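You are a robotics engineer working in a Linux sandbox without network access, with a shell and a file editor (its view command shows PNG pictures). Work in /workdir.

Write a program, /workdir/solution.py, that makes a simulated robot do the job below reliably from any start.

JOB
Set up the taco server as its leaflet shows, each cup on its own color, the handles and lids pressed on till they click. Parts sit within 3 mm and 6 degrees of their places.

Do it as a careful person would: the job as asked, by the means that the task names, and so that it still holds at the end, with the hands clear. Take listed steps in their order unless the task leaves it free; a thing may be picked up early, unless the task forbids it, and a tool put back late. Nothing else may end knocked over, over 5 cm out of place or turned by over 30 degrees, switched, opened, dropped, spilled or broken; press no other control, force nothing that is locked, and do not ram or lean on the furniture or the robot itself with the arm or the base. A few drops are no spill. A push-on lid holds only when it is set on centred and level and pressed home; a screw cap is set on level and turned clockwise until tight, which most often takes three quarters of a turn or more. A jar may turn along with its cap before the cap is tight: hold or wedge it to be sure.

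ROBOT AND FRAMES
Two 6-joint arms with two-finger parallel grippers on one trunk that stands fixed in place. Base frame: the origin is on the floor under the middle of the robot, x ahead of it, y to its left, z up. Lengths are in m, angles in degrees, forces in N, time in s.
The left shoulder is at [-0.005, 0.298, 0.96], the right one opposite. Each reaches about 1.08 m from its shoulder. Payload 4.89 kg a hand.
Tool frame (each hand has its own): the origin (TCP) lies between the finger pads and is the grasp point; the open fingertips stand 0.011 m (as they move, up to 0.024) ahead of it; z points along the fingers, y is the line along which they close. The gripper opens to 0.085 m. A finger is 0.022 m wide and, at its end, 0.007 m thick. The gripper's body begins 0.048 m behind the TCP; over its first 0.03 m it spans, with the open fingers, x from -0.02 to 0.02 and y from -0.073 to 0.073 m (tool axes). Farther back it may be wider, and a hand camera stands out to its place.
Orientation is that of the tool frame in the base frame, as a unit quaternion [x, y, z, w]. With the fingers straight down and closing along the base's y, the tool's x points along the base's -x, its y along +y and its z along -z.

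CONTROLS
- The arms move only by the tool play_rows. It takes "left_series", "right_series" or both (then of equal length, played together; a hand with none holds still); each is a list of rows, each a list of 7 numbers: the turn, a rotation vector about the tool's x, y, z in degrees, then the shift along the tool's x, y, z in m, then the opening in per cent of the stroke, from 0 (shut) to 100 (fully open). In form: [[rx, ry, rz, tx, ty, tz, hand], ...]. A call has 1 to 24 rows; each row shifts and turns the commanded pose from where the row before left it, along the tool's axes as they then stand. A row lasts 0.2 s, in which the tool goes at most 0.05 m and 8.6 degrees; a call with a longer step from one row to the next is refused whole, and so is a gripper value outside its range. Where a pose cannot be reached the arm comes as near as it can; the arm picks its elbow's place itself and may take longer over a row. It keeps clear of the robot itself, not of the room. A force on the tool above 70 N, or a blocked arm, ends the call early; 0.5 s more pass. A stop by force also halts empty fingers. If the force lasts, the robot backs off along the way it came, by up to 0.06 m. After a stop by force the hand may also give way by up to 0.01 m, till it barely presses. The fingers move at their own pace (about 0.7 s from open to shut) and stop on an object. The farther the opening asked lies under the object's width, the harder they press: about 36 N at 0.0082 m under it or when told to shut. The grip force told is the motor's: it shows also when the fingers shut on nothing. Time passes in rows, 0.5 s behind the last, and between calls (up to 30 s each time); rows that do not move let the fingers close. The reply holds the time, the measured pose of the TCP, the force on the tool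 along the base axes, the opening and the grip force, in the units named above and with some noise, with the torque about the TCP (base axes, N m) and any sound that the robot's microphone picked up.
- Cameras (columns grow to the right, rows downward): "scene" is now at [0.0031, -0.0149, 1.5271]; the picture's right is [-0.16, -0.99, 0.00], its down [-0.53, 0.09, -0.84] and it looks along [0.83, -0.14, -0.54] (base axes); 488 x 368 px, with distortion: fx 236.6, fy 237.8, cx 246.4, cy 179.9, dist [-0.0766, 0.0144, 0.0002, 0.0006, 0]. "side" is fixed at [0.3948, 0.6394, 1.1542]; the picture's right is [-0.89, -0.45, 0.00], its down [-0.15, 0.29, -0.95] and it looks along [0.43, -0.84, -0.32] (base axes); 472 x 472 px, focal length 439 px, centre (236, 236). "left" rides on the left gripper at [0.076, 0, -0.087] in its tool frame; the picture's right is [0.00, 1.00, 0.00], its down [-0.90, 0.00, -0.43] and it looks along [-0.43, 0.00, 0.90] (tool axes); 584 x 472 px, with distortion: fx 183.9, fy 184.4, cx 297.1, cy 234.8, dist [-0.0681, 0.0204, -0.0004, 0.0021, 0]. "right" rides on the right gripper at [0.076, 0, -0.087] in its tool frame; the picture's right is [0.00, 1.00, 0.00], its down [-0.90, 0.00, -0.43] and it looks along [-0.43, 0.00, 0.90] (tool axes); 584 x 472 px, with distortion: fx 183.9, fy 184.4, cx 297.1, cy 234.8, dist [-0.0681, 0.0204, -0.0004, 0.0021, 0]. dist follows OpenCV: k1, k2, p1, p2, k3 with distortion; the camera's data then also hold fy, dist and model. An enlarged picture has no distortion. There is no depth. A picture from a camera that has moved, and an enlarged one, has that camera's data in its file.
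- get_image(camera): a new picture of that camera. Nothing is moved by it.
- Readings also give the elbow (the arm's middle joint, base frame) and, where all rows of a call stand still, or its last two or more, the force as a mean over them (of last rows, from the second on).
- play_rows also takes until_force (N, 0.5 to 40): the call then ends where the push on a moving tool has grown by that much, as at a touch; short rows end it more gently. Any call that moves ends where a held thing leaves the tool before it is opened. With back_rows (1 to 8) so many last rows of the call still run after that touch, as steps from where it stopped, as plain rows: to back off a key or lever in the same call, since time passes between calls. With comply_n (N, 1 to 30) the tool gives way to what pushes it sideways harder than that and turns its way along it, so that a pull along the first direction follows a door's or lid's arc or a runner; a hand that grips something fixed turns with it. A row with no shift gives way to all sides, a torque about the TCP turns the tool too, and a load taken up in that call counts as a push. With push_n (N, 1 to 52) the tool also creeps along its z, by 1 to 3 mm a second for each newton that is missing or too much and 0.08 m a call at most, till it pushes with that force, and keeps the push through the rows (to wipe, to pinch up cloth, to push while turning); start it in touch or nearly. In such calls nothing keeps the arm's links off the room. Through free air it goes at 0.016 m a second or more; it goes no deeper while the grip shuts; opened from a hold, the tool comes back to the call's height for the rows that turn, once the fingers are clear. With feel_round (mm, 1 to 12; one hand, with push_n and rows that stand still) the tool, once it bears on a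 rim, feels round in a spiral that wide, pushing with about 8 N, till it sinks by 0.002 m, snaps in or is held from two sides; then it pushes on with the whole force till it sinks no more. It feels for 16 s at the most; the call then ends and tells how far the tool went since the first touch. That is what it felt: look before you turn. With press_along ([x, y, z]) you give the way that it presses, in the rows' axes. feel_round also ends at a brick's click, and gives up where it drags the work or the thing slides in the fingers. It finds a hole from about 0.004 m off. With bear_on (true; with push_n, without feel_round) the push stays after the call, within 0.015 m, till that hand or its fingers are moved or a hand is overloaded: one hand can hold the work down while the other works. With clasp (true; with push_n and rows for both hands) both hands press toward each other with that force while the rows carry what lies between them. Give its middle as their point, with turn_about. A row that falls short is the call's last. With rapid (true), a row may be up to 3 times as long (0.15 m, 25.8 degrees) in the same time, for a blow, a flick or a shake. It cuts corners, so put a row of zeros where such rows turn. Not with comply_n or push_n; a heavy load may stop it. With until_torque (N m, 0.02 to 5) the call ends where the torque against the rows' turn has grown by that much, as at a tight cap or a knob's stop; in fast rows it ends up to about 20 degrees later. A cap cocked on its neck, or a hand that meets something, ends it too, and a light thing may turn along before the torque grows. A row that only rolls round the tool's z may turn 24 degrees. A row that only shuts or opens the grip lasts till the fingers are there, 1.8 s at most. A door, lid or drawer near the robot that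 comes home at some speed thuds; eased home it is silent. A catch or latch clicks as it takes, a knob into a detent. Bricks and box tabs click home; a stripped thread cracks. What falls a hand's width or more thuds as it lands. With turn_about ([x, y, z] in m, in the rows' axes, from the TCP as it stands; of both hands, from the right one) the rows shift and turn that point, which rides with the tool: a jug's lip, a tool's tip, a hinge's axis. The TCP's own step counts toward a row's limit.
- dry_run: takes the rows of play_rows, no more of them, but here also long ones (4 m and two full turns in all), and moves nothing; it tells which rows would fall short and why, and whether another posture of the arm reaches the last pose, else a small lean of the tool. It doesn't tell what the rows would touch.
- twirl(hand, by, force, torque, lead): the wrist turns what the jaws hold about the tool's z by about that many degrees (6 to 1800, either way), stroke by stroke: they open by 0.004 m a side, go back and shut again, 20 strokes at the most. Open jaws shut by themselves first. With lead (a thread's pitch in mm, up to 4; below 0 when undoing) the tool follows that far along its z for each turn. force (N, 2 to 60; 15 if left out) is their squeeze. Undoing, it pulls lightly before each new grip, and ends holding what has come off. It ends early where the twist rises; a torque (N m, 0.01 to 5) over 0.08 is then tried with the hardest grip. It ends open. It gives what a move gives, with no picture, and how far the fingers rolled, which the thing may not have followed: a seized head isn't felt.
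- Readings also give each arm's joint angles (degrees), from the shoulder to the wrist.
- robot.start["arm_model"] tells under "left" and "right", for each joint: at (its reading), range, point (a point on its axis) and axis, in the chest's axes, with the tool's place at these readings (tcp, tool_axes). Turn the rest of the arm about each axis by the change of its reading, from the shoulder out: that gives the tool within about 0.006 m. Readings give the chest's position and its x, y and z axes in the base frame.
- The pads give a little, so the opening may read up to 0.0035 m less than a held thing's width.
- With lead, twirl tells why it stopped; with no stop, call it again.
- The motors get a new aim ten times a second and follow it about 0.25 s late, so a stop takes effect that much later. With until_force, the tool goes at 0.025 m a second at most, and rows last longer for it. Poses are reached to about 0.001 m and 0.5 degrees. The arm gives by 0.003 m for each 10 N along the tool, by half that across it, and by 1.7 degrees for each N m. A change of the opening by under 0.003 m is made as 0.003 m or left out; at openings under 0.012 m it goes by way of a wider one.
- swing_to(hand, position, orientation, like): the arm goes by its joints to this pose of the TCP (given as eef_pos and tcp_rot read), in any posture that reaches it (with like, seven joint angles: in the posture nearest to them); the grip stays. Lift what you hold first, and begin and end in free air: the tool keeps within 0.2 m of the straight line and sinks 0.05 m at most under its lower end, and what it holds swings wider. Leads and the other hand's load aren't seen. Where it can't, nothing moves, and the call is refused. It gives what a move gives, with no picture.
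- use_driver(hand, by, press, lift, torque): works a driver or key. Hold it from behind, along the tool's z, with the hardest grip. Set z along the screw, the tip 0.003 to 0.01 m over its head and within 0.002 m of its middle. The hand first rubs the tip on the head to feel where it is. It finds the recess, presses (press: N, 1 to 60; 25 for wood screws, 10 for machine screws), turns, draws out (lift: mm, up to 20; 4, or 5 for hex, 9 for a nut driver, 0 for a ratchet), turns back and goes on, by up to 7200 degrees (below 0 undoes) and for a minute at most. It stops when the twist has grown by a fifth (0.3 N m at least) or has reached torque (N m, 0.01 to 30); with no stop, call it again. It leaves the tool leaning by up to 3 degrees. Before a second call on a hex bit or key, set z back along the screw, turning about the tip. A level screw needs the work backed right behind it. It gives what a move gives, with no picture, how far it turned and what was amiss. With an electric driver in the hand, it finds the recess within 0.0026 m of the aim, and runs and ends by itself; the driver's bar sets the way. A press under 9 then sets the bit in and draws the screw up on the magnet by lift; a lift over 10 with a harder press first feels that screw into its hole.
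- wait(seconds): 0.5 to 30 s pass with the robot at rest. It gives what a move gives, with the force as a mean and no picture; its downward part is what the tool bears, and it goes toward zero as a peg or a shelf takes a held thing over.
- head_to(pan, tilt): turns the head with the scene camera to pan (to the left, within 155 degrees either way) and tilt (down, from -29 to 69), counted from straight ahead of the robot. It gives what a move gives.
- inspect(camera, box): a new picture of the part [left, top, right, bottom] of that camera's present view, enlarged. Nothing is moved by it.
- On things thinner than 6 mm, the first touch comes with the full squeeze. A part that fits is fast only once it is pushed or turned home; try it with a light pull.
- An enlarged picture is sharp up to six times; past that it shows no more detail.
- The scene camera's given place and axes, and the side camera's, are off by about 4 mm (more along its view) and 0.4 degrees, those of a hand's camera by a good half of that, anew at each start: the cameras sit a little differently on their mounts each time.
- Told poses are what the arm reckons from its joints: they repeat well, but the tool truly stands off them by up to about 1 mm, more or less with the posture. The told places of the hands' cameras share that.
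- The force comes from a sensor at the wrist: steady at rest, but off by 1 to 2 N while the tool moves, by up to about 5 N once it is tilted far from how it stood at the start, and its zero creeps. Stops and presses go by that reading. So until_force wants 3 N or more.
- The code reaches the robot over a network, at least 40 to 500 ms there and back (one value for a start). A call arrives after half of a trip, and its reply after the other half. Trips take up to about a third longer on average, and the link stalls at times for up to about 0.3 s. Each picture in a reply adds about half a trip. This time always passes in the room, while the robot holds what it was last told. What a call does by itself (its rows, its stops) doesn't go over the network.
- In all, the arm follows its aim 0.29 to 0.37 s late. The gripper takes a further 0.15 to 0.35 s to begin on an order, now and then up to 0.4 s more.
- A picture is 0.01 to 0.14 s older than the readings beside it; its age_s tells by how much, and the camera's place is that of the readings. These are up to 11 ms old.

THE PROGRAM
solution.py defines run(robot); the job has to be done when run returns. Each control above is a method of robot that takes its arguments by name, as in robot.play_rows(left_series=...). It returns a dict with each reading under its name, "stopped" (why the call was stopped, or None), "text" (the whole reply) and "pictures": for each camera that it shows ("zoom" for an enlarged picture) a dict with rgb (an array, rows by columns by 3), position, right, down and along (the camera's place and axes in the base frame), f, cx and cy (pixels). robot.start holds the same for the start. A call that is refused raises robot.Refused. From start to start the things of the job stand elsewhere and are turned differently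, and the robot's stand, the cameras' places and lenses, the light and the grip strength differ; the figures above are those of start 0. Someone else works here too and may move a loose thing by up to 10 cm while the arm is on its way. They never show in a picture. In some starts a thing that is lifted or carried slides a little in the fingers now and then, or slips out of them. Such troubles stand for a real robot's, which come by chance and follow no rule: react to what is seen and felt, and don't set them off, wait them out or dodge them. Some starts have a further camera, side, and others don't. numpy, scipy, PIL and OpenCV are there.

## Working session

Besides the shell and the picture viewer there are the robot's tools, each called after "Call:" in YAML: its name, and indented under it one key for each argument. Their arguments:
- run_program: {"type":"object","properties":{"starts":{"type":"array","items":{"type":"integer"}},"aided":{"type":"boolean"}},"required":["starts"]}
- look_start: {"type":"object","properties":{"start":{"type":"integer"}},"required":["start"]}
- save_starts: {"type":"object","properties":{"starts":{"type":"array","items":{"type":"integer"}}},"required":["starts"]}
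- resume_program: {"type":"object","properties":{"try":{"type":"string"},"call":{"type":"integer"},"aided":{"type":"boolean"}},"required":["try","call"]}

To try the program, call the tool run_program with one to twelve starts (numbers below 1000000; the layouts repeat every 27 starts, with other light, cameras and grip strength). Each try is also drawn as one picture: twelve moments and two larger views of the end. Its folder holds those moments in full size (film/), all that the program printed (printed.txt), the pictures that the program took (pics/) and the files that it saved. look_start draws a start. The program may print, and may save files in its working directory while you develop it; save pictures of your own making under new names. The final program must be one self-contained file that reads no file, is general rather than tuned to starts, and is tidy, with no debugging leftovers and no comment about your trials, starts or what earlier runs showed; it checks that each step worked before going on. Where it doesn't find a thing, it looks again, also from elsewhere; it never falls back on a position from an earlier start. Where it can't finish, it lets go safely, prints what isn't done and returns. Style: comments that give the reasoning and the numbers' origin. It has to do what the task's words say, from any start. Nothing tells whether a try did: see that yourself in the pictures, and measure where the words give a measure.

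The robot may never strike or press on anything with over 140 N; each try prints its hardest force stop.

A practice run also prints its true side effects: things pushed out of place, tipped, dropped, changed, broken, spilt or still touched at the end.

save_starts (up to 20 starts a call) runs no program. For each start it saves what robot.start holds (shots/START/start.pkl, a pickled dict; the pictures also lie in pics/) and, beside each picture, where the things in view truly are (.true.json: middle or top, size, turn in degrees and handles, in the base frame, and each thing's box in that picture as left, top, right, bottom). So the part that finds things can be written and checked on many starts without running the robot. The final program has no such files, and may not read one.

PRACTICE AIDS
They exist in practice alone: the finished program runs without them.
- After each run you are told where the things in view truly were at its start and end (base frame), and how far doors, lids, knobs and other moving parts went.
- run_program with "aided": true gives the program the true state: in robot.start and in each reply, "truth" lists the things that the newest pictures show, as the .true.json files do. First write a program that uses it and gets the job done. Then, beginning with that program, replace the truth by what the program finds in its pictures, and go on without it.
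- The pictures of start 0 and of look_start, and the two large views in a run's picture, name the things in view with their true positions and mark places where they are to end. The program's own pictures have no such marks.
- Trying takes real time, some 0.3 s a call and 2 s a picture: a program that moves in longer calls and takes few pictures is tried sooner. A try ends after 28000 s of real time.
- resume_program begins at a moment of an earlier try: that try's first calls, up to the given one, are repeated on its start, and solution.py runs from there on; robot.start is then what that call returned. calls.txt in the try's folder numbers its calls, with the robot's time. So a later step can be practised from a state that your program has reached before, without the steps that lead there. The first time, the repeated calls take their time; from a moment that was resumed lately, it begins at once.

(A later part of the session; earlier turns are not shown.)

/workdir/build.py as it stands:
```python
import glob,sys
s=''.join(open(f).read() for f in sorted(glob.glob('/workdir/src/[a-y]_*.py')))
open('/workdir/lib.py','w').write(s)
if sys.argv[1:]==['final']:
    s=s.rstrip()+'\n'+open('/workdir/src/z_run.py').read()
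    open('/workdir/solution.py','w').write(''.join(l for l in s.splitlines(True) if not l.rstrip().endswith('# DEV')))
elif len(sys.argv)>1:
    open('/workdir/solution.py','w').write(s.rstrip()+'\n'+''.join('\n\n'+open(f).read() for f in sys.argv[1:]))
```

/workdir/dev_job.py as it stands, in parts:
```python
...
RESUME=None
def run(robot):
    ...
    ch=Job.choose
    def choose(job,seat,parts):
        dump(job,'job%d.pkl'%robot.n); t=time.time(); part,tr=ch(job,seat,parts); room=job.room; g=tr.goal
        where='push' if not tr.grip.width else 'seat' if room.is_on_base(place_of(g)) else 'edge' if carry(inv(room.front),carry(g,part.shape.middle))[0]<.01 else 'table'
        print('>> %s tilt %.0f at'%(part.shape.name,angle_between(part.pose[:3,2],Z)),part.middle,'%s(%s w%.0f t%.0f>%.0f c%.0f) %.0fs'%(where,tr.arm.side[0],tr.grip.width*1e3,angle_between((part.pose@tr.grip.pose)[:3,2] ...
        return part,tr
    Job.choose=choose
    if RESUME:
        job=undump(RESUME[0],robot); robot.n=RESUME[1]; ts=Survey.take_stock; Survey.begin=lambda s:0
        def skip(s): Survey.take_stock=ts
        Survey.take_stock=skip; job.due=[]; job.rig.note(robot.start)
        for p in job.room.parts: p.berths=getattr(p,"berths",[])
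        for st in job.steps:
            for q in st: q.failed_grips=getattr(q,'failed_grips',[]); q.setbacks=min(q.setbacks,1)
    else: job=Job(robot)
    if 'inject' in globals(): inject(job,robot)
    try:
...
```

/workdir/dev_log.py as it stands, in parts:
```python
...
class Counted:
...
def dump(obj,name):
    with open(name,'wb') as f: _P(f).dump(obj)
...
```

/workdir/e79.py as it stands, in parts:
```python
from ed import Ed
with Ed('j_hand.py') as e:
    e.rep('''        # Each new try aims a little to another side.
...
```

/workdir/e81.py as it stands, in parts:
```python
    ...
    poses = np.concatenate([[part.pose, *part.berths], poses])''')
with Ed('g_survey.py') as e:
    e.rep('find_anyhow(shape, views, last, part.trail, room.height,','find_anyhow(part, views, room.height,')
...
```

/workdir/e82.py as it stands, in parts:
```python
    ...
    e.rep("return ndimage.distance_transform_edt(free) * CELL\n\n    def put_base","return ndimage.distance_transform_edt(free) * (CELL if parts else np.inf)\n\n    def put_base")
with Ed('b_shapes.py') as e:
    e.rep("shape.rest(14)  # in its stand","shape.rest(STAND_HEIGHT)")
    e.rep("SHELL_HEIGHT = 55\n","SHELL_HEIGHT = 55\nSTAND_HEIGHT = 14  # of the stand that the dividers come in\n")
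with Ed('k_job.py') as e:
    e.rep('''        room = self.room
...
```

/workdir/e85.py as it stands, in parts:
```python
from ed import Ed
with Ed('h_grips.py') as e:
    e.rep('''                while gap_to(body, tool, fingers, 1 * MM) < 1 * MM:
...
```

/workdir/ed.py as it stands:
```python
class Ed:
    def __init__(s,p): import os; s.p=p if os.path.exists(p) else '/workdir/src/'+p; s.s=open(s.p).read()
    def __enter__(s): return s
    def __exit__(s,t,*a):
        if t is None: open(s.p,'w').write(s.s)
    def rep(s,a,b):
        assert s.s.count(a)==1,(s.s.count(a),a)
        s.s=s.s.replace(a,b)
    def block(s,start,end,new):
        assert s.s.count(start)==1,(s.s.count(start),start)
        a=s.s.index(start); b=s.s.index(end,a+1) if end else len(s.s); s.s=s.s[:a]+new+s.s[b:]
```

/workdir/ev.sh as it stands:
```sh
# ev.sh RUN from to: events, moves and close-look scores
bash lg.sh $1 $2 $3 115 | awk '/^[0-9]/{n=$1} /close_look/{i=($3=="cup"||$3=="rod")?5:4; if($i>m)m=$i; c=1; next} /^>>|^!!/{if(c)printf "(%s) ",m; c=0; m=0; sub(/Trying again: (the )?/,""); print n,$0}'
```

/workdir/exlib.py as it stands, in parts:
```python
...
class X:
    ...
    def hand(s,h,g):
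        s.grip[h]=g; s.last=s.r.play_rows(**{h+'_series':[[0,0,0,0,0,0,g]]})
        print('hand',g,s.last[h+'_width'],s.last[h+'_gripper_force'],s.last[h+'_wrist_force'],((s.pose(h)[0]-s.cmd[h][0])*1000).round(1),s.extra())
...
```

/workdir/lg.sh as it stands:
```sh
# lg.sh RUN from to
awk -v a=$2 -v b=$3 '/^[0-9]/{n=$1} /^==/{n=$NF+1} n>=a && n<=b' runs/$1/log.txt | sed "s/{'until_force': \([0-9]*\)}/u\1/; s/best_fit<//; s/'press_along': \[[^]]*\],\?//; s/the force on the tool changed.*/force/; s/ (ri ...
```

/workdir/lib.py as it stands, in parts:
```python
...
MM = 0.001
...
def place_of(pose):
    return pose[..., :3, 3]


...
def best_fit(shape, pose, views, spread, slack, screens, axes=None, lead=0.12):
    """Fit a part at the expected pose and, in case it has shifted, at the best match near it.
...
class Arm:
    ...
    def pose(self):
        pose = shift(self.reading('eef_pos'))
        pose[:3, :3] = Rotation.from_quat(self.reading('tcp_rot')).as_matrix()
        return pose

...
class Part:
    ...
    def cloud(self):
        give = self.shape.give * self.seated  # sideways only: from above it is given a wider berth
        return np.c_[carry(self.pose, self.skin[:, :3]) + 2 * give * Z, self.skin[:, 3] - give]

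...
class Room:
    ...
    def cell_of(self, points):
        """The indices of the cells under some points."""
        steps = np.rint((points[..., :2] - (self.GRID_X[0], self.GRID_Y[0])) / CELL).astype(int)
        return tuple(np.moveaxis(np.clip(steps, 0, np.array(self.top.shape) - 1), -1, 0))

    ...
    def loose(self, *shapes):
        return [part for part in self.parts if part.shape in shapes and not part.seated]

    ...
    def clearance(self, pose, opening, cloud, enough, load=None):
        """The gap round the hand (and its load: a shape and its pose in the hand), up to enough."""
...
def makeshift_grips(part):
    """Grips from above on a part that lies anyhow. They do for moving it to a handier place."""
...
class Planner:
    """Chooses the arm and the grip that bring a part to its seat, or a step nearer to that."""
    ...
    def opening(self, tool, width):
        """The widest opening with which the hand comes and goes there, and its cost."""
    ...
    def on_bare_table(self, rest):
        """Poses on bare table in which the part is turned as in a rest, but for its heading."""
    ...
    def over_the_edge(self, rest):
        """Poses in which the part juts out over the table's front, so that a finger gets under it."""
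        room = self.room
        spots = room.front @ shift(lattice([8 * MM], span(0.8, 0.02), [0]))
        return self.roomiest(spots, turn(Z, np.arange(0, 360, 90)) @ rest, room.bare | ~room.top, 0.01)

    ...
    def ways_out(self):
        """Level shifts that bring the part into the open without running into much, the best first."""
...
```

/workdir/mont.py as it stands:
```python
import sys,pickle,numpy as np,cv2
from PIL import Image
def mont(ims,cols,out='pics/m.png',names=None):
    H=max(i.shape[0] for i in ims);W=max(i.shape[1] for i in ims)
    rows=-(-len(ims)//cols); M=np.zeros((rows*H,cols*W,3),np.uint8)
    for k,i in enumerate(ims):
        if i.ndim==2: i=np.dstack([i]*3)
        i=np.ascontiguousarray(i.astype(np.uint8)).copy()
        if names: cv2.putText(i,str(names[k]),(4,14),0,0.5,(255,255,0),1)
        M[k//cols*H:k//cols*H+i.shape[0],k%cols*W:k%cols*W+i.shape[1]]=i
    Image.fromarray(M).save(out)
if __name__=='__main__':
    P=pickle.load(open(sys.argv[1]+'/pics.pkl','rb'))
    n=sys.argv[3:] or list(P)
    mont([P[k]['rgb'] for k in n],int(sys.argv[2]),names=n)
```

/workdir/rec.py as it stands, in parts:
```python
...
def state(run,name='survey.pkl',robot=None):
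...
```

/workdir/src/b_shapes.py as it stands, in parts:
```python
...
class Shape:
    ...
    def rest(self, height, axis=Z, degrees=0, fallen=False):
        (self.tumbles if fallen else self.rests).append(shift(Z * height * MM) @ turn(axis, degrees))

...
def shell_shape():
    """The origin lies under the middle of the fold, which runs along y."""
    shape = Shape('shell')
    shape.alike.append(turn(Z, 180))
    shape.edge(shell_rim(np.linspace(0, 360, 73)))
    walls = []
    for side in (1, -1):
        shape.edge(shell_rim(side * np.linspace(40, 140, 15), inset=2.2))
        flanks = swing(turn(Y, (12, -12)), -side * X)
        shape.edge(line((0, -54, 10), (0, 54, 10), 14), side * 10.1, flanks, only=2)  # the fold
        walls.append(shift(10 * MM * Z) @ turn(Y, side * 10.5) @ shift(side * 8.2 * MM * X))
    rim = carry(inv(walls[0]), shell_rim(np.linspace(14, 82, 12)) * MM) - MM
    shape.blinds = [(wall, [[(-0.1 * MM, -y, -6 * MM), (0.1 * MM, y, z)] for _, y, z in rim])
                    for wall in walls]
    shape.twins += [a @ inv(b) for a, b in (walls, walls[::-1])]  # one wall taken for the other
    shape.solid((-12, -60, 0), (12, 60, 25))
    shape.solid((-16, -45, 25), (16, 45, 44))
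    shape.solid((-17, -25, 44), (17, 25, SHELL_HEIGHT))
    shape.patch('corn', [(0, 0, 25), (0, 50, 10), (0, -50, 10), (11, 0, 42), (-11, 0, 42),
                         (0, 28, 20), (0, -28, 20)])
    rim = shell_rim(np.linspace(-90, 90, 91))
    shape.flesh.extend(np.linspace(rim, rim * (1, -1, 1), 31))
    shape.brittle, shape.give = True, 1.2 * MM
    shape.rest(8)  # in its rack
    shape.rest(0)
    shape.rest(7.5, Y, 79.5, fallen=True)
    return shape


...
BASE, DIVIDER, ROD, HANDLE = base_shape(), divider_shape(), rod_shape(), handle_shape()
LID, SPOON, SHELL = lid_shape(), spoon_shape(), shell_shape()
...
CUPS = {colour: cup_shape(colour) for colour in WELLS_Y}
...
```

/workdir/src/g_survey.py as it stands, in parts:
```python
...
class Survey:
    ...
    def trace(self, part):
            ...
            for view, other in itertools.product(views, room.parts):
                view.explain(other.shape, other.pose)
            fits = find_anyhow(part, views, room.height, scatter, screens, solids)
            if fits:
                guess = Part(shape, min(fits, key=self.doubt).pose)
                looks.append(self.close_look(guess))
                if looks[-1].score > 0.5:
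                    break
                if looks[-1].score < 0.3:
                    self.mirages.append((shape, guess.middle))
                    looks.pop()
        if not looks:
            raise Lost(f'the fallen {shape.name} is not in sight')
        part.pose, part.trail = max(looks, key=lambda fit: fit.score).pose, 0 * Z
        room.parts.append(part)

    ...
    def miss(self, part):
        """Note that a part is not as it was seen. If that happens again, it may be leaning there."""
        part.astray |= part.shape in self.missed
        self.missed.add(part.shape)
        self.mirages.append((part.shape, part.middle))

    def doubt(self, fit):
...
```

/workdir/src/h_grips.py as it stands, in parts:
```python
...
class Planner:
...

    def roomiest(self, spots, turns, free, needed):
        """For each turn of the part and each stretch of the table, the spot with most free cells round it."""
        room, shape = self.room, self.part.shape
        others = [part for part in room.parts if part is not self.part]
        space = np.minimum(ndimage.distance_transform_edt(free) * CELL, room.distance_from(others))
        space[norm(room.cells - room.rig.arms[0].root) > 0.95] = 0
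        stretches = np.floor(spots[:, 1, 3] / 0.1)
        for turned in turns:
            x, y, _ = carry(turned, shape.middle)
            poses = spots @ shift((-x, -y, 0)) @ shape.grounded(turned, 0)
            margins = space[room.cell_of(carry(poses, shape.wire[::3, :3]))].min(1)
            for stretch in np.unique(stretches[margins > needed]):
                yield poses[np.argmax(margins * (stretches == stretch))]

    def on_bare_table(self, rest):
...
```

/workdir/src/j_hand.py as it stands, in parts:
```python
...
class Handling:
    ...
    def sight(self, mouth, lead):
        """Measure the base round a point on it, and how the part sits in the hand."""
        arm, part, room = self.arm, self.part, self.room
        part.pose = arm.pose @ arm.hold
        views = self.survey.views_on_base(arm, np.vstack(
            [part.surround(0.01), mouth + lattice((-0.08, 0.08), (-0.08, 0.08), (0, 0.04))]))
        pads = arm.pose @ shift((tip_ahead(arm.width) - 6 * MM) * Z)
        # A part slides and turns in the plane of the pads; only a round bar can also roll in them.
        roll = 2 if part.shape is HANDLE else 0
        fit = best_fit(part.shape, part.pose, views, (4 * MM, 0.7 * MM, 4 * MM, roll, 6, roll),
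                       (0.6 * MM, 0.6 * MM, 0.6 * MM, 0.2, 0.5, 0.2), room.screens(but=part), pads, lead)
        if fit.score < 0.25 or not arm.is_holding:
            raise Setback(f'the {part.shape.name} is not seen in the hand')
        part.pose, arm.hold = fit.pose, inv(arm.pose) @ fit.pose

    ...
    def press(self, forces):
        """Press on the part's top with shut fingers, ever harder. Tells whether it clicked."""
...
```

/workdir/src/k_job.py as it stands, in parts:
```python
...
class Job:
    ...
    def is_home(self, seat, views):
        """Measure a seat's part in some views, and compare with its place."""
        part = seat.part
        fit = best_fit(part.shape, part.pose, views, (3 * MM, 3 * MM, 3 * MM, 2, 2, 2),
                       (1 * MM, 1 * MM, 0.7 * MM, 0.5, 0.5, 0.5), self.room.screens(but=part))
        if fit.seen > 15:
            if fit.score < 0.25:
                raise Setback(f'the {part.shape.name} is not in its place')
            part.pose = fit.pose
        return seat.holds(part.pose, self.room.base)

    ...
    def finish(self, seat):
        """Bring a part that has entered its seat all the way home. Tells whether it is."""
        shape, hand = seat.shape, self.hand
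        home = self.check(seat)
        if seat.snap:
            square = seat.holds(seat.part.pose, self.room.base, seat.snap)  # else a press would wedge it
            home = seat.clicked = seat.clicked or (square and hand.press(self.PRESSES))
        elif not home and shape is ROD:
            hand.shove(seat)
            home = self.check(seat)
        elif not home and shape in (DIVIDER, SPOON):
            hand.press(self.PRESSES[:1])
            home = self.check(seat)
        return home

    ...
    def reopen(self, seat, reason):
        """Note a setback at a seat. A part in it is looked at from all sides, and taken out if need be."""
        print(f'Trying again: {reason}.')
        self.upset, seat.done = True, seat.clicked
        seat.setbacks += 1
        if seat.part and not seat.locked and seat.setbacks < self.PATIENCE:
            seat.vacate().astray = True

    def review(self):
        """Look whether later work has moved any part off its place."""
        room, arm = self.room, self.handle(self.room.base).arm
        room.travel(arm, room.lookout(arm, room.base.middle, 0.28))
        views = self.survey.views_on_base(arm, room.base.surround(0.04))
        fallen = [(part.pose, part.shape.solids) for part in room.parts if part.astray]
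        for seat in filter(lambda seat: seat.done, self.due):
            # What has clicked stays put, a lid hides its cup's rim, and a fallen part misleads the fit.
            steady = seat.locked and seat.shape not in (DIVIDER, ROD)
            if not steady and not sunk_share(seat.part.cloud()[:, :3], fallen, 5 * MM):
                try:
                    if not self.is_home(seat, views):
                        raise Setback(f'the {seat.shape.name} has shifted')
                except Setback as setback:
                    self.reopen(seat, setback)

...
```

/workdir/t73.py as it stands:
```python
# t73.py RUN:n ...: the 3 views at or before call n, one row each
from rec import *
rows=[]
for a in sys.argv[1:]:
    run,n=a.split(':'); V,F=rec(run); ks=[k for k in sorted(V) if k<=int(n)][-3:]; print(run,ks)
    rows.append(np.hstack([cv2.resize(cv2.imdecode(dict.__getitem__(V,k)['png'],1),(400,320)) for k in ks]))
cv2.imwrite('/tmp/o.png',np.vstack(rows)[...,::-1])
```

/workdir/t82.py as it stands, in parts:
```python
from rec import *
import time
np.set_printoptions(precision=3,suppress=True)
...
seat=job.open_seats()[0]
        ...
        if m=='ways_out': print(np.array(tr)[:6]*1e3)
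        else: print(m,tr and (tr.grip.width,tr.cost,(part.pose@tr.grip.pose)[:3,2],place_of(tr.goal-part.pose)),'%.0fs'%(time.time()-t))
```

```bash
cd /workdir && cat > e86.py <<'E'
from ed import Ed
with Ed('k_job.py') as e:
    e.rep('''        part = seat.part
        fit = best_fit(part.shape, part.pose, views, (3 * MM''','''        part = seat.part
        if seat.clicked:
            part.pose = self.room.base.pose @ seat.pose
        fit = best_fit(part.shape, part.pose, views, (3 * MM''')
    e.rep('''        if seat.snap:
            square''','''        if seat.snap and not seat.clicked:
            square''')
    e.rep('seat.clicked = seat.clicked or (square and hand.press(self.PRESSES))','seat.clicked = square and hand.press(self.PRESSES)')
    e.rep('elif not home and shape in (DIVIDER, SPOON):','elif not home and (seat.clicked or shape in (DIVIDER, SPOON)):')
    e.rep('self.upset, seat.done = True, seat.clicked','self.upset, seat.done = True, False')
    e.rep('''            # What has clicked stays put, a lid hides its cup's rim, and a fallen part misleads the fit.
            steady = seat.locked and seat.shape not in (DIVIDER, ROD)
            if not steady and''','''            # A closed cup is measured by its lid, and a fallen part would mislead the fit.
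            closed = seat.locked and seat.shape in CUPS.values()
            if not closed and''')
with Ed('j_hand.py') as e:
    e.rep('(4 * MM, 0.7 * MM, 4 * MM, roll, 6, roll)','(5 * MM, 0.7 * MM, 9 * MM, roll, 6, roll)')
with Ed('b_shapes.py') as e:
    e.rep('''    shape.rest(7.5, Y, 79.5, fallen=True)
''','''    shape.rest(7.5, Y, 79.5, fallen=True)
    shape.rest(51, Y, 135, fallen=True)  # leaning on one rim; left alone like that, it falls on its side
''')
E
python3 e86.py && python3 build.py && ls runs/041_start99/job8* && python3 t82.py 041_start99 880 staged; sed -i 's/(part.pose@tr.grip.pose)\[:3,2\],/(part.pose@tr.grip.pose)[:3,2],tr.goal[:3,2],/' t82.py; python3 t82.py 041_start99 816 staged; python3 t82.py 041_start97 1145 staged
```

```text
runs/041_start99/job816.pkl
runs/041_start99/job882.pkl
shell [ 0.802 -0.129  0.768] rel seat [-146.53    35.938   35.406   15.135 -176.787  -22.32 ]
staged (np.float64(0.025813950885228972), np.float64(127.41496557788903), array([ 0.   , -0.004, -1.   ]), array([-0.   , -0.707, -0.707]), array([-0.055, -0.471, -0.003])) 7s
shell [ 0.807 -0.184  0.777] rel seat [-121.269   90.195   12.806  -16.579  -78.467   17.376]
staged (np.float64(0.03622931794075175), np.float64(177.0791111637377), array([ 0.115, -0.804, -0.583]), array([0., 0., 1.]), array([-0.067, -0.449, -0.033])) 8sTraceback (most recent call last):
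  File "/workdir/t82.py", line 4, in <module>
    job=state(sys.argv[1],'job%s.pkl'%sys.argv[2]); room=job.room
  File "/workdir/rec.py", line 25, in state
    s=undump(f'/workdir/runs/{run}/{name}',robot)
  File "<string>", line 27, in undump
FileNotFoundError: [Errno 2] No such file or directory: '/workdir/runs/041_start99/job880.pkl'
```

```bash
cd /workdir && cat > res.sh <<'E'
# res.sh RUN N [inject]
python3 build.py; python3 -c "
from rec import *
dump(state('$1','job$2.pkl',Counted.__new__(Counted)),'/workdir/resume.pkl')"
sed "s#^RESUME=None#RESUME=('/workdir/resume.pkl',$2)#" dev_job.py > dev_res.py; python3 build.py dev_log.py $3 dev_res.py
E
bash res.sh 041_start99 816; ls -la resume.pkl; sed -n 815,818p runs/041_start99/calls.txt | cut -c1-100
```

```text
-rw-r--r-- 1 agent agent 4806255 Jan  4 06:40 resume.pkl
815 2028.6 s inspect
816 2029.2 s inspect
817 2043.1 s play_rows
818 2043.5 s inspect
```

Call:
resume_program:
  try: "041_start99"
  call: 816
  aided: true

```text
start 99: the program ran to its end; ended at 2527 s after 192 calls; force stops 0; side effects: none; picture: runs/043_start99/film.png
truly, at the start (base frame, m): taco server base middle [0.752, -0.317, 0.75], turned -93.0 degrees; rack divider middle [0.72, 0.016, 0.77], turned -105.0 degrees; rack divider middle [0.711, -0.019, 0.77], turned -105.0 degrees; rack divider middle [0.701, -0.053, 0.77], turned -105.0 degrees; rack divider middle [0.692, -0.088, 0.77], turned -105.0 degrees; taco shell middle [0.919, 0.031, 0.775], turned -96.0 degrees; taco shell middle [0.914, -0.022, 0.775], turned -96.0 degrees; taco shell middle [0.909, -0.076, 0.775], turned -96.0 degrees; tie rod middle [0.908, -0.34, 0.766], turned -180.0 degrees; guacamole cup middle [0.729, -0.568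, 0.759], turned -12.0 degrees; dip spoon middle [0.948, -0.4, 0.79], turned -90.0 degrees; salsa cup middle [0.79, -0.742, 0.759], turned 35.0 degrees; dip spoon middle [0.948, -0.435, 0.79], turned -90.0 degrees; sour cream cup middle [0.651, -0.711, 0.759], turned 148.0 degrees; dip spoon middle [0.948, -0.47, 0.79], turned -90.0 degrees; carrying handle middle [0.948, -0.225, 0.771], turned 0.0 degrees
truly, at the end (base frame, m): taco server base middle [0.748, -0.319, 0.75], turned -93.0 degrees; rack divider middle [0.747, -0.338, 0.776], turned -93.0 degrees; rack divider middle [0.75, -0.294, 0.776], turned -93.0 degrees; rack divider middle [0.752, -0.25, 0.776], turned -93.0 degrees; rack divider middle [0.755, -0.207, 0.776], turned -93.0 degrees; taco shell middle [0.753, -0.228, 0.787], turned -93.0 degrees; taco shell middle [0.748, -0.316, 0.787], turned -93.0 degrees; taco shell middle [0.751, -0.272, 0.787], turned 87.0 degrees; tie rod middle [0.82, -0.281, 0.785], turned -3.0 degrees; guacamole cup middle [0.809, -0.398, 0.77], turned 36.0 degrees; dip spoon middle [0.742, -0.438, 0.791], turned -93.0 degrees; salsa cup middle [0.745, -0.394, 0.77], turned 78.0 degrees; dip spoon middle [0.806, -0.442, 0.791], turned -94.0 degrees; sour cream cup middle [0.68, -0.39, 0.77], turned 171.0 degrees; dip spoon middle [0.678, -0.435, 0.791], turned -93.0 degrees; carrying handle middle [0.74, -0.466, 0.774], turned -93.0 degrees
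883 shell needs another grip. | 1008 ALL DONE |
```

```bash
cd /workdir; bash ev.sh 043_start99 0 1400 | cut -c1-140; bash res.sh 041_start95 473; sed -i 's/^    if .inject. in globals.*/    job.steps=job.steps[:1]/' solution.py; grep -n "job.steps=job" solution.py
```

```text
 >> shell tilt 166 at [ .802 -.129 .768] table(r w26 t0>47 c127) 8s
(.77) 879 >> shell tilt 80 at [ .745 -.598 .753] edge(r w54 t22>22 c144) 22s
882 !! shell needs another grip.
(.77) 903 >> shell tilt 80 at [ .745 -.598 .753] edge(r w54 t22>22 c159) 22s
(.77) 957 >> shell tilt 80 at [.591 .084 .753] seat(r w34 t80>7 c96) 0s
1008 !! ALL DONE
2746:    job.steps=job.steps[:1]
```

Call:
resume_program:
  try: "041_start95"
  call: 473
  aided: true

```text
start 95: the program ran to its end; ended at 1259 s after 0 calls; force stops 0; side effects: none; picture: runs/044_start95/film.png
truly, at the start (base frame, m): taco server base middle [0.77, -0.323, 0.75], turned -88.0 degrees; rack divider middle [0.72, -0.006, 0.77], turned -90.0 degrees; rack divider middle [0.72, -0.042, 0.77], turned -90.0 degrees; rack divider middle [0.72, -0.078, 0.77], turned -90.0 degrees; rack divider middle [0.72, -0.114, 0.77], turned -90.0 degrees; taco shell middle [0.716, 0.063, 0.767], turned -89.0 degrees; taco shell middle [0.902, -0.063, 0.775], turned -86.0 degrees; taco shell middle [0.934, -0.114, 0.775], turned -83.0 degrees; tie rod middle [0.908, -0.34, 0.766], turned -180.0 degrees; guacamole cup middle [0.686, -0.543, 0.759], turned -140.0 degrees; dip spoon middle [0.948, -0.4, 0.79], turned -90.0 degrees; salsa cup middle [0.793, -0.73, 0.759], turned 127.0 degrees; dip spoon middle [0.948, -0.435, 0.79], turned -90.0 degrees; sour cream cup middle [0.666, -0.646, 0.759], turned 142.0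 degrees; dip spoon middle [0.948, -0.47, 0.79], turned -90.0 degrees; carrying handle middle [0.993, -0.299, 0.765], turned 7.0 degrees
truly, at the end (base frame, m): taco server base middle [0.77, -0.323, 0.75], turned -88.0 degrees; rack divider middle [0.736, -0.136, 0.752], turned 92.0 degrees; rack divider middle [0.77, -0.343, 0.776], turned -88.0 degrees; rack divider middle [0.769, -0.299, 0.776], turned -88.0 degrees; rack divider middle [0.767, -0.255, 0.776], turned -88.0 degrees; taco shell middle [0.716, 0.063, 0.767], turned -89.0 degrees; taco shell middle [0.902, -0.063, 0.775], turned -86.0 degrees; taco shell middle [0.934, -0.114, 0.775], turned -83.0 degrees; tie rod middle [0.908, -0.34, 0.766], turned -180.0 degrees; guacamole cup middle [0.686, -0.543, 0.759], turned -140.0 degrees; dip spoon middle [0.948, -0.4, 0.79], turned -90.0 degrees; salsa cup middle [0.793, -0.73, 0.759], turned 127.0 degrees; dip spoon middle [0.948, -0.435, 0.79], turned -90.0 degrees; sour cream cup middle [0.666, -0.646, 0.759], turned 142.0 degrees; dip spoon middle [0.948, -0.47, 0.79], turned -90.0 degrees; carrying handle middle [0.993, -0.299, 0.765], turned 7.0 degrees
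473 e 1269, in follow
    stopped = self.play(path[1:] + path[-1:] * settle, **options)
  File "solution.py", line 1261, in play
    stopped = self.rig.note(self.rig.robot.play_rows(**series, **options))
                            ^^^^^^^^^^^^^^^^^^^^^^^^
AttributeError: 'NoneType' object has no attribute 'play_rows'

During handling of above exception, another exception occurred:

Traceback (most recent call last):
  File "solution.py", line 2749, in run
    try: work()
         ~~~~^^
  File "solution.py", line 2650, in assemble
    except (Setback, self.rig.robot.Refused) as setback:
                     ^^^^^^^^^^^^^^^^^^^^^^
AttributeError: 'NoneType' object has no attribute 'Refused'
 |
```

```bash
cd /workdir && sed -i 's/robot.n=RESUME\[1\]; ts=/job.rig.robot=robot; robot.n=RESUME[1]; ts=/' dev_job.py && bash res.sh 041_start95 473; sed -i 's/^    if .inject. in globals.*/    job.steps=job.steps[:1]/' solution.py
```

```text
(no output)
```

Call:
resume_program:
  try: "041_start95"
  call: 473
  aided: true

```text
start 95: the program ran to its end; ended at 3256 s after 659 calls; force stops 0; side effects: none; picture: runs/045_start95/film.png
truly, at the start (base frame, m): taco server base middle [0.77, -0.323, 0.75], turned -88.0 degrees; rack divider middle [0.72, -0.006, 0.77], turned -90.0 degrees; rack divider middle [0.72, -0.042, 0.77], turned -90.0 degrees; rack divider middle [0.72, -0.078, 0.77], turned -90.0 degrees; rack divider middle [0.72, -0.114, 0.77], turned -90.0 degrees; taco shell middle [0.716, 0.063, 0.767], turned -89.0 degrees; taco shell middle [0.902, -0.063, 0.775], turned -86.0 degrees; taco shell middle [0.934, -0.114, 0.775], turned -83.0 degrees; tie rod middle [0.908, -0.34, 0.766], turned -180.0 degrees; guacamole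 cup middle [0.686, -0.543, 0.759], turned -140.0 degrees; dip spoon middle [0.948, -0.4, 0.79], turned -90.0 degrees; salsa cup middle [0.793, -0.73, 0.759], turned 127.0 degrees; dip spoon middle [0.948, -0.435, 0.79], turned -90.0 degrees; sour cream cup middle [0.666, -0.646, 0.759], turned 142.0 degrees; dip spoon middle [0.948, -0.47, 0.79], turned -90.0 degrees; carrying handle middle [0.993, -0.299, 0.765], turned 7.0 degrees
truly, at the end (base frame, m): taco server base middle [0.77, -0.323, 0.75], turned -88.0 degrees; rack divider middle [0.676, -0.136, 0.752], turned 90.0 degrees; rack divider middle [0.77, -0.343, 0.776], turned -88.0 degrees; rack divider middle [0.768, -0.299, 0.776], turned -88.0 degrees; rack divider middle [0.767, -0.255, 0.776], turned -88.0 degrees; taco shell middle [0.716, 0.063, 0.767], turned -89.0 degrees; taco shell middle [0.902, -0.063, 0.775], turned -86.0 degrees; taco shell middle [0.934, -0.114, 0.775], turned -83.0 degrees; tie rod middle [0.908, -0.34, 0.766], turned -180.0 degrees; guacamole cup middle [0.686, -0.543, 0.759], turned -140.0 degrees; dip spoon middle [0.948, -0.4, 0.79], turned -90.0 degrees; salsa cup middle [0.793, -0.73, 0.759], turned 127.0 degrees; dip spoon middle [0.948, -0.435, 0.79], turned -90.0 degrees; sour cream cup middle [0.666, -0.646, 0.759], turned 142.0 degrees; dip spoon middle [0.948, -0.47, 0.79], turned -90.0 degrees; carrying handle middle [0.993, -0.299, 0.765], turned 7.0 degrees
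495 no divider is in sight and in reach. | 542 no divider is in sight and in reach. | 626 no divider is in sight and in reach. | 710 no divider is in sight and in reach. | 793 no divider is in sight and in reach. | 846 fallen divider is not in sight. | 876 no divider is in sight and in reach. | 959 no divider is in sight and in reach. | 1044 no divider is in sight and in reach. | 1131 no divider is in sight and in reach. | 1131 Stopped: a step cannot be finished | 1132 ['divider'] |
```

```bash
cd /workdir && ls runs/045_start95/job4*; cat > t88.py <<'E'
from rec import *
np.set_printoptions(precision=3,suppress=True)
job=state('045_start95','job495.pkl'); room=job.room
part=room.loose(DIVIDER)[0]; seat=job.steps[0][3]; arm=job.rig.arms[0]
print(part.pose,part.middle)
pl=Planner(room,part,seat); G=list(makeshift_grips(part)); 
ok=[g for g in G if pl.opening(part.pose@g.pose,g.width)[0]]
print(len(G),len(ok),[(round(g.cost),round(g.width*1e3)) for g in ok][:10],np.array(pl.ways_out())[:4]*1e3)
cl=sorted([(room.clearance(part.pose@g.pose,g.width+.003,pl.cloud,.01),round(g.width*1e3),place_of(part.pose@g.pose).round(3).tolist(),(part.pose@g.pose)[:3,2].round(2).tolist()) for g in G[::2]])[::-1]
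for c in cl[:8]: print(c)
img=np.zeros((*room.top.shape,3),np.uint8); img[room.bare]=(60,30,0); c=room.clutter; h=np.zeros(room.top.shape); np.maximum.at(h,room.cell_of(c),c[:,2]-room.height+.004)
img[...,1]=np.maximum(img[...,1],np.clip(h*7000,0,255))
for p in room.parts: img[(*room.cell_of(p.cloud()),2)]=255 if p is part else 150
i,j=room.cell_of(part.middle); cv2.imwrite('/tmp/m.png',cv2.resize(img[i-30:i+50,j-50:j+50][::-1,::-1],None,fx=4,fy=4,interpolation=0))
E
python3 t88.py; python3 t73.py 045_start95:494; python3 -c "
import cv2,numpy as np
cv2.imwrite('/tmp/o.png',np.hstack([cv2.imread('/tmp/o.png'),cv2.imread('/tmp/m.png')]))"
```

```text
runs/045_start95/job473.pkl
runs/045_start95/job495.pkl
[[-0.     1.    -0.014  0.716]
 [ 0.416 -0.012 -0.909 -0.118]
 [-0.909 -0.006 -0.416  0.759]
 [ 0.     0.     0.     1.   ]] [ 0.715 -0.132  0.753]
3370 4 [(234, 41), (234, 41), (233, 41), (233, 41)] []
(np.float64(0.0016941794758982415), 41, [0.635, -0.136, 0.765], [0.0, 0.0, -1.0])
(np.float64(0.0016941794758982415), 41, [0.635, -0.136, 0.763], [0.0, 0.0, -1.0])
(np.float64(0.0005364135230715981), 41, [0.635, -0.136, 0.761], [0.0, 0.0, -1.0])
(np.float64(9.159952729859014e-05), 42, [0.643, -0.145, 0.771], [0.01, 0.42, -0.91])
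(np.float64(9.159952729859014e-05), 42, [0.635, -0.145, 0.771], [0.01, 0.42, -0.91])
(np.float64(-0.0002951345298231613), 42, [0.639, -0.145, 0.772], [-0.34, 0.4, -0.85])
(np.float64(-0.0004753396636467135), 42, [0.656, -0.146, 0.772], [-0.34, 0.4, -0.85])
(np.float64(-0.0005225920539395092), 42, [0.647, -0.146, 0.772], [-0.34, 0.4, -0.85])
045_start95 [490, 492, 494]
```

View /tmp/o.png

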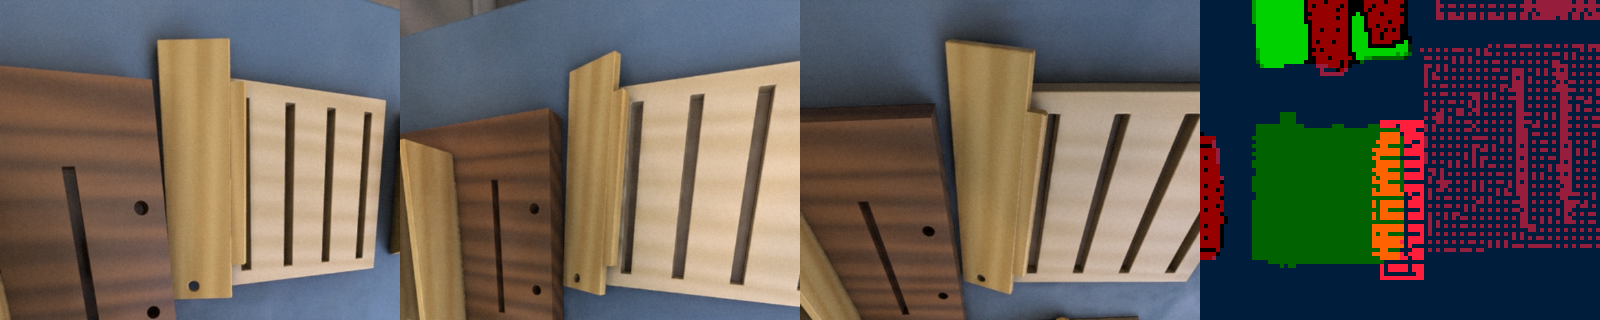

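```bash
cd /workdir && bash ev.sh 045_start95 0 1200 | cut -c1-120;  bash lg.sh 045_start95 473 479 | cut -c1-130; cat > t88.py <<'E'
from rec import *
np.set_printoptions(precision=3,suppress=True)
job=state('045_start95','job%s.pkl'%sys.argv[1]); room=job.room
part=room.loose(DIVIDER)[0]; seat=job.steps[0][3]; arm=job.rig.arms[0]
print(part.pose,part.middle,part.astray)
pl=Planner(room,part,seat); G=list(makeshift_grips(part)); 
ok=[g for g in G if pl.opening(part.pose@g.pose,g.width)[0]]
print(len(G),len(ok),[(round(g.cost),round(g.width*1e3)) for g in ok][:10],np.array(pl.ways_out())[:4]*1e3)
for r in DIVIDER.plain_rests+[part.pose]: print(len(list(pl.on_bare_table(r))),len(list(pl.over_the_edge(r))))
img=np.zeros((*room.top.shape,3),np.uint8); img[room.bare]=(160,70,0); c=room.clutter; h=np.zeros(room.top.shape); np.maximum.at(h,room.cell_of(c),c[:,2]-room.height+.004)
img[...,1]=np.maximum(img[...,1],np.clip(h*7000,0,255))
for p in room.parts: img[(*room.cell_of(p.cloud()),2)]=255 if p is part else 150
cv2.imwrite('/tmp/o.png',cv2.resize(img[60:220,70:420][::-1,::-1],None,fx=3,fy=3,interpolation=0))
E
python3 t88.py 959
```

```text
 >> divider tilt 112 at [ .736 -.136 .752] push(r w0 t20>20 c13) 27s
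(.71) 493 !! no divider is in sight and in reach.
(.70) 540 !! no divider is in sight and in reach.
(.38) 624 !! no divider is in sight and in reach.
(.32) 708 !! no divider is in sight and in reach.
(.38) 791 !! no divider is in sight and in reach.
(.35) 844 !! fallen divider is not in sight.
874 !! no divider is in sight and in reach.
(.34) 957 !! no divider is in sight and in reach.
(.32) 1042 !! no divider is in sight and in reach.
(.70) 1107 >> divider tilt 114 at [ .715 -.132 .753] push(r w0 t20>20 c20) 30s
(.69) 1129 !! no divider is in sight and in reach.
1129 !! Stopped: a step cannot be finished
1132 !! ['divider']
== divider 473
 misfit divider [-76.4 -26.8 -24.3] 111.7
>> divider tilt 112 at [ .736 -.136 .752] push(r w0 t20>20 c13) 27s
 misfit divider [-76.4 -86.8 -24.3] 111.7
474 r 15 .0 [.8194, -.1243, .8203] F [.5, .0, .7] w .0 33.5 
475 r 11 .0 {'until_force': 3.5} [.8286, -.1389, .7734] F [.5, .0, .9] w .0 33.9 
476 r 17 .0 {'until_force': 3.5} [.8036, -.1391, .7722] F [.2, .1, .4] w .0 33.5 stopped in row 9: force
477 r 4 .0 [.7941, -.125, .8201] F [.3, -.1, -.2] w .0 33.2 
478 r 13 .0 [.7432, -.2082, .9124] F [1.3, -1.3, 1.5] w .0 33.8 
[[ 0.136  0.062  0.989  0.852]
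 [ 0.004 -0.998  0.062 -0.068]
 [ 0.991 -0.005 -0.136  0.744]
 [ 0.     0.     0.     1.   ]] [ 0.868 -0.067  0.741] True
4770 0 [] [[-37.604  18.707   0.   ]
 [-35.978  31.774   0.   ]
 [-32.232  16.034   0.   ]
 [-40.475  35.745   0.   ]]
0 31
0 31
0 31
```

View /tmp/o.png

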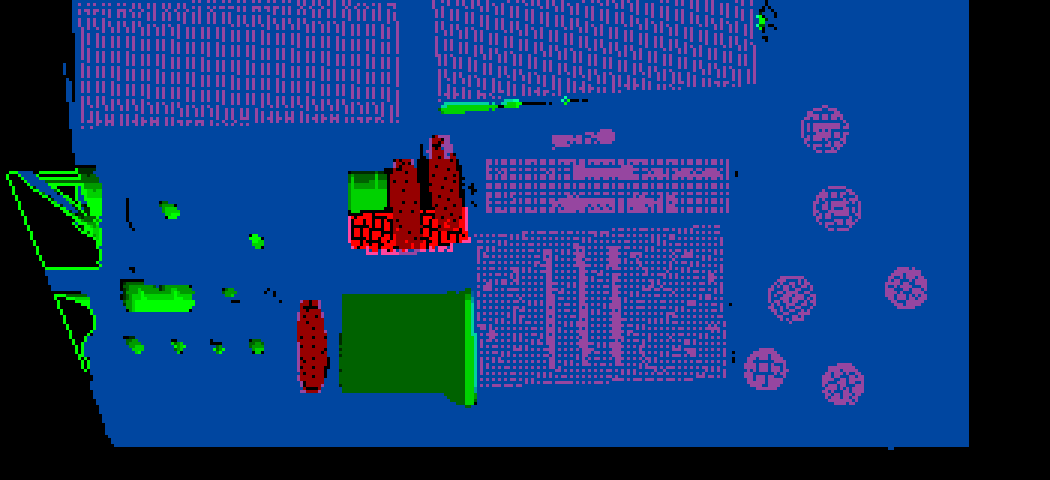

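```bash
cd /workdir && cat > e87.py <<'E'
from ed import Ed
with Ed('h_grips.py') as e:
    e.rep('''        stretches = np.floor(spots[:, 1, 3] / 0.1)
''','''        stretches, found = np.floor(spots[:, 1, 3] / 0.1), []
''')
    e.rep('''            for stretch in np.unique(stretches[margins > needed]):
                yield poses[np.argmax(margins * (stretches == stretch))]
''','''            for stretch in np.unique(stretches[margins > 6 * MM]):
                best = np.argmax(margins * (stretches == stretch))
                found.append((min(margins[best], wanted), poses[best]))
        return [pose for margin, pose in found if margin == max(margin for margin, _ in found)]
''')
    e.rep('def roomiest(self, spots, turns, free, needed):','def roomiest(self, spots, turns, free, wanted):')
    e.rep('''"""For each turn of the part and each stretch of the table, the spot with most free cells round it."""''',
      '''"""The best spot for each turn of the part and each stretch of the table.

        It has the wanted margin of free cells round it or, on a crowded table, the widest there is.
        """''')
with Ed('g_survey.py') as e:
    e.rep('''                if looks[-1].score < 0.3:
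                    self.mirages.append((shape, guess.middle))
                    looks.pop()
        if not looks:
''','''                self.mirages.append((shape, guess.middle))
        if not any(fit.score > 0.3 for fit in looks):
''')
    e.rep('''        part.astray |= part.shape in self.missed
        self.missed.add(part.shape)
        self.mirages.append((part.shape, part.middle))
''','''        if not part.astray:  # else a close look has had its say
            self.mirages.append((part.shape, part.middle))
            part.astray = part.shape in self.missed
            self.missed.add(part.shape)
''')
E
python3 e87.py && python3 build.py && python3 t82.py 045_start95 495 staged; python3 t82.py 045_start95 1131 staged
```

```text
divider [ 0.715 -0.132  0.753] rel seat [-95.496 -46.687  -0.668   2.546 114.568  -2.103]
staged (np.float64(0.04080107951298592), np.float64(235.48359961631252), array([ 0.,  0., -1.]), array([-0.633,  0.653, -0.416]), array([-0.005, -0.613,  0.001])) 11sTraceback (most recent call last):
  File "/workdir/t82.py", line 5, in <module>
    seat=job.open_seats()[0]
         ~~~~~~~~~~~~~~~~^^^
IndexError: list index out of range
```

```bash
cd /workdir && bash res.sh 041_start95 473; sed -i 's/^    if .inject. in globals.*/    job.steps=job.steps[:1]; Job.PATIENCE=5/' solution.py
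```

```text
(no output)
```

Call:
resume_program:
  try: "041_start95"
  call: 473
  aided: true

```text
start 95: the program ran to its end; ended at 1556 s after 104 calls; force stops 0; side effects: none; picture: runs/046_start95/film.png
truly, at the start (base frame, m): taco server base middle [0.77, -0.323, 0.75], turned -88.0 degrees; rack divider middle [0.72, -0.006, 0.77], turned -90.0 degrees; rack divider middle [0.72, -0.042, 0.77], turned -90.0 degrees; rack divider middle [0.72, -0.078, 0.77], turned -90.0 degrees; rack divider middle [0.72, -0.114, 0.77], turned -90.0 degrees; taco shell middle [0.716, 0.063, 0.767], turned -89.0 degrees; taco shell middle [0.902, -0.063, 0.775], turned -86.0 degrees; taco shell middle [0.934, -0.114, 0.775], turned -83.0 degrees; tie rod middle [0.908, -0.34, 0.766], turned -180.0 degrees; guacamole cup middle [0.686, -0.543, 0.759], turned -140.0 degrees; dip spoon middle [0.948, -0.4, 0.79], turned -90.0 degrees; salsa cup middle [0.793, -0.73, 0.759], turned 127.0 degrees; dip spoon middle [0.948, -0.435, 0.79], turned -90.0 degrees; sour cream cup middle [0.666, -0.646, 0.759], turned 142.0 degrees; dip spoon middle [0.948, -0.47, 0.79], turned -90.0 degrees; carrying handle middle [0.993, -0.299, 0.765], turned 7.0 degrees
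truly, at the end (base frame, m): taco server base middle [0.77, -0.323, 0.75], turned -88.0 degrees; rack divider middle [0.765, -0.211, 0.776], turned -88.0 degrees; rack divider middle [0.77, -0.343, 0.776], turned -88.0 degrees; rack divider middle [0.768, -0.299, 0.776], turned -88.0 degrees; rack divider middle [0.767, -0.255, 0.776], turned -88.0 degrees; taco shell middle [0.716, 0.063, 0.767], turned -89.0 degrees; taco shell middle [0.902, -0.063, 0.775], turned -86.0 degrees; taco shell middle [0.934, -0.114, 0.775], turned -83.0 degrees; tie rod middle [0.908, -0.34, 0.766], turned -180.0 degrees; guacamole cup middle [0.686, -0.543, 0.759], turned -140.0 degrees; dip spoon middle [0.948, -0.4, 0.79], turned -90.0 degrees; salsa cup middle [0.793, -0.73, 0.759], turned 127.0 degrees; dip spoon middle [0.948, -0.435, 0.79], turned -90.0 degrees; sour cream cup middle [0.666, -0.646, 0.759], turned 142.0 degrees; dip spoon middle [0.948, -0.47, 0.79], turned -90.0 degrees; carrying handle middle [0.993, -0.299, 0.765], turned 7.0 degrees
577 ALL DONE |
```

```bash
cd /workdir && cp -r src src_046 && sed -n 1,60p src/a_head.py; awk 'length>100 {print FILENAME":"FNR": "$0}' src/*.py | sed 's/^src\///; s/_[a-z]*\.py//'
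```

```text
"""Set up the taco server as its leaflet shows.

The leaflet's order is kept: four dividers into the slots, the tie rod through
them, two handles, three cups, three lids, three spoons, three shells.

Every part is known by a wire model of its edges. Parts are found by matching
these models to enlarged pictures and measured by fitting them to the edges:
once before the grasp, once in the hand over their place, and once after the
release. Grasps and routes are chosen against a model of the arms and of all
that was seen on the table. Lengths are in metres and angles in degrees, but the
parts' drawings are in millimetres. A pose is a 4 x 4 matrix.
"""
import itertools
from collections import defaultdict, namedtuple
from contextlib import suppress
from functools import cache, cached_property

import cv2
import numpy as np
from scipy import ndimage
from scipy.optimize import least_squares
from scipy.spatial import KDTree
from scipy.spatial.transform import Rotation

MM = 0.001


class Setback(Exception):
    """A step did not work out; it may be tried again."""


class Blocked(Setback):
    """No clear way leads to a place; nothing has moved."""


class Lost(Setback):
    """Something is not where it was thought to be: the table has to be looked over again."""


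# --------------------------------------------------------------------------
# Poses
# --------------------------------------------------------------------------

X, Y, Z = np.eye(3)
# The tool with its fingers down and its camera on the robot's side.
DOWN = np.diag([-1.0, 1.0, -1.0, 1.0])
inv = np.linalg.inv


def norm(v):
    return np.linalg.norm(v, axis=-1)


def unit(v):
    v = np.asarray(v, float)
    return v / np.maximum(norm(v), 1e-12)[..., None]


def dot(a, b):
    return np.einsum('...i,...i->...', a, b)
b:51:         if round_about is not None:  # an odd number of turns, so that opposite grips fall in between
b:106:         (self.tumbles if fallen else self.rests).append(shift(Z * height * MM) @ turn(axis, degrees))
b:115:         return np.vstack([self.wire[self.wire[:, 12] == 0, :3], *[points * MM for points in self.flesh]])
b:248:         shape.patch('black', [(0, y, 4), (0, y, 18), (0, side * 28, 30), (0, side * 15, HANDLE_BAR)])
b:351:     shape.rest(51, Y, 135, fallen=True)  # leaning on one rim; left alone like that, it falls on its side
c:80:         ends = np.stack([points - along, points + along], 1)[facing & self.contains(self.flatten(points))]
c:142:             'wood': glare | (warmth > 0.04) & (green > 0.62 * red) & (green > blue) & (green < 1.05 * red),
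c:143:             'corn': glare | (warmth > 0.2) & (green > 0.55 * red) & (green - blue > 0.7 * (red - green)),
c:272:             gaps.append((fit.traces[0].displacement(told @ inv(told @ error) @ pose) - goal) * weight / 3)
d:154:     """Fits of such parts but the known ones, resting at the places or as hinted, the clearest first."""
d:158:     poses = distinct(candidates(shape, rests, views, places, others, tolerance), shape, 2 * count + 8)
d:180:     """Poses at random in which a part may have landed that fell at the last pose or along its trail.
d:191:     middles = carry(last, shape.middle) + chance.normal(0, scatter * any_of([0.3, 1, 1]), (3, count)).T
d:224:         poses = np.concatenate([best, *(best @ shift(shape.middle) @ changes @ shift(-shape.middle))])
d:225:     return [free_fit(shape, pose, views, screens) for pose in [*best[:3], *distinct(best, shape, 8)]]
e:78:         """The camera's gain in each colour. The bluest third of what lies ahead of the robot is table."""
e:176:                  (middle - 0.02 * link, hand, 0.045), (hand - 0.02 * along, tcp - 0.17 * along, 0.04)]
e:200:         """Does the robot agree that it can follow a path? Only a steeply tilted hand leaves doubt."""
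e:204:         return 'would fall short' not in self.rig.robot.dry_run(**{f'{self.side}_series': rows})['text']
f:97:         *self.walls, (point, normal) = [max(sides, key=lambda side: side[1] @ way) for way in (Y, -X, X)]
f:185:         """Which tool poses does the arm reach with its links clear of the room (and the other arm)?"""
f:189:         allowed = allowed & (centres[..., 2] - radii > self.roof[self.cell_of(centres)] + 0.02 - leeway).all(-1)
f:226:         """The pose drawn in to the table's front and no steeper than 45 degrees: there it can turn round."""
f:248:                         for i, (a, b, gap) in enumerate(legs) if i == 0 or not np.allclose(a, b, atol=1e-5)]
f:265:         """A tool pose from which the hand's camera sees a point, as nearly along toward as can be."""
f:276:         cost += 100 * self.strange[self.cell_of(carry(poses, corners_of(hand_boxes(STROKE))))].any(-1)
g:73:         level = shift((x, y, room.height)) @ turn(Z, heading(swing(fits[0].pose, X))) @ BASE.rests[0]
g:184:         # It may have dropped into a hole of the base or of the board, but it is none of its fellows.
g:221:         """Note that a part is not as it was seen. If that happens again, it may be leaning there."""
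g:229:         failures = sum(shape is fit.shape and norm(place - middle) < 0.015 for shape, place in self.mirages)
h:33:     return body[(np.abs(body[:, 0] - tip[0]) < PAD_HALF_WIDTH - inset) & (body[:, 2] < tip[2] - inset)]
h:75:             yield from pinches((0, y, HANDLE_BAR), np.cross(down, Y), down, 9.8, 4, cost=20 + abs(y))
h:88:     yield from pinches((0, 0, 2), Y, Z, 60, 8, (-62, -55, -45, 45, 55, 62))  # by the rim, to turn it over
h:94:         yield from pinches((0, 0, 53), across, np.cross(across, Z), 8, bite, (40, 50, 58), 120 / bite)
h:146:                 if width > STROKE - 4 * MM or askew > 0.6 or (part.shape.brittle and width < 12 * MM):
h:147:                     continue  # rubber holds up to 30 degrees askew; a thin thing gets the full squeeze
h:204:         return grip.cost + 15 * sum(1 + np.allclose(grip.pose, other.pose, atol=5e-3) for other in alike)
h:241:                              swing(base, seat.outward) * (seat.depth - seat.short + HOVER), part.shape.spins)
h:265:         own = room.bare & (room.cells[..., 1] < room.base.middle[1] + 0.35)  # this kit's end of the table
h:272:         """Poses in which the part juts out over the table's front, so that a finger gets under it."""
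h:275:         return self.roomiest(spots, turn(Z, np.arange(0, 360, 90)) @ rest, room.bare | ~room.top, 0.01)
h:282:         # A part that leans, or is held by one end, turns in the jaws: it might fall off the table's edge.
h:284:         sure = [grip for grip in grips if flat and abs(carry(inv(grip.pose), shape.middle)[0]) < 0.02]
h:295:                 second = first.cost < least and self.direct(shape.toppled(first.goal, self.room.height))
h:303:         """A fallen part is not measured well enough for a tight grip, or one has failed on it before."""
h:305:         return self.part.astray and grip.width and (tightness > 10 or len(self.seat.failed_grips) > 1)
h:308:         """Level shifts that bring the part into the open without running into much, the best first."""
h:314:         lengthwise = heading(swing(part.pose, np.eye(3)[np.argmax(np.ptp(part.shape.bounds, axis=0))]))
h:318:             gaps = others.query(body + shifts[:, None], distance_upper_bound=0.025)[0].clip(0, 0.025)
h:320:             gains = gaps.mean(1) - gaps[0].mean() - 0.2 * (rubbing - rubbing[0]) - 0.02 * norm(shifts)
h:331:         cloud[cloud[:, 3] == CELL, 3] = 0  # the push stops at a light touch, so holders need no margin
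h:341:             for tool, off in itertools.product(fingertip_poses(), lattice([0], span(16, 8), (0, 7))):
h:345:                 while any(gap_to(points, tool, fingers, 1 * MM) < 1 * MM for points in (body[::23], body)):
h:348:                     grips.append(Grip(inv(part.pose) @ tool, 0.0, 40 * (1 + tool[2, 2]) + norm(off)))
i:47:     cups = [Seat(CUPS[colour], (WELL_X, y, -WELL_DEPTH), WELL_DEPTH) for colour, y in WELLS_Y.items()]
j:79:                        (0.6 * MM, 0.6 * MM, 0.6 * MM, 0.2, 0.5, 0.2), room.screens(but=part), pads, lead)
j:85:         """Go along inward to a tool pose, feeling for the way if need be. Gives what is left to go."""
j:105:         for lead in (0.12, 0.03, 0.03, 0, 0, 0):  # at first the part most likely sits as it was taken
j:126:         """Open no wider than there is room for, and back off. The part settles by the gap under it."""
j:167:         room.travel(arm, tools[np.argmin(np.where(room.allows(arm, tools), strain + abs(roll), np.inf))])
j:190:         self.part.pose = shift(max((place_of(arm.pose) - end) @ outward, 0) * outward) @ base.pose @ seat.pose
k:30:         """One of the parts and its next move: into the seat or, failing that, to a handier place."""
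k:36:                 return planner.part, (planner.is_doubtful(transfer.grip) and planner.pushed()) or transfer
k:64:         if part.shape is SPOON:  # it may roll unseen on its round stem: only a grip on its bowl sets it square
k:118:         return self.is_home(seat, self.survey.views_on_base(self.hand.arm, seat.part.surround(0.05)))
k:125:             square = seat.holds(seat.part.pose, self.room.base, seat.snap)  # else a press would wedge it
k:141:             self.upset = any(part.astray for part in self.room.parts)  # it may have leant on this one
k:147:         """Note a setback at a seat. A part in it is looked at from all sides, and taken out if need be."""
```

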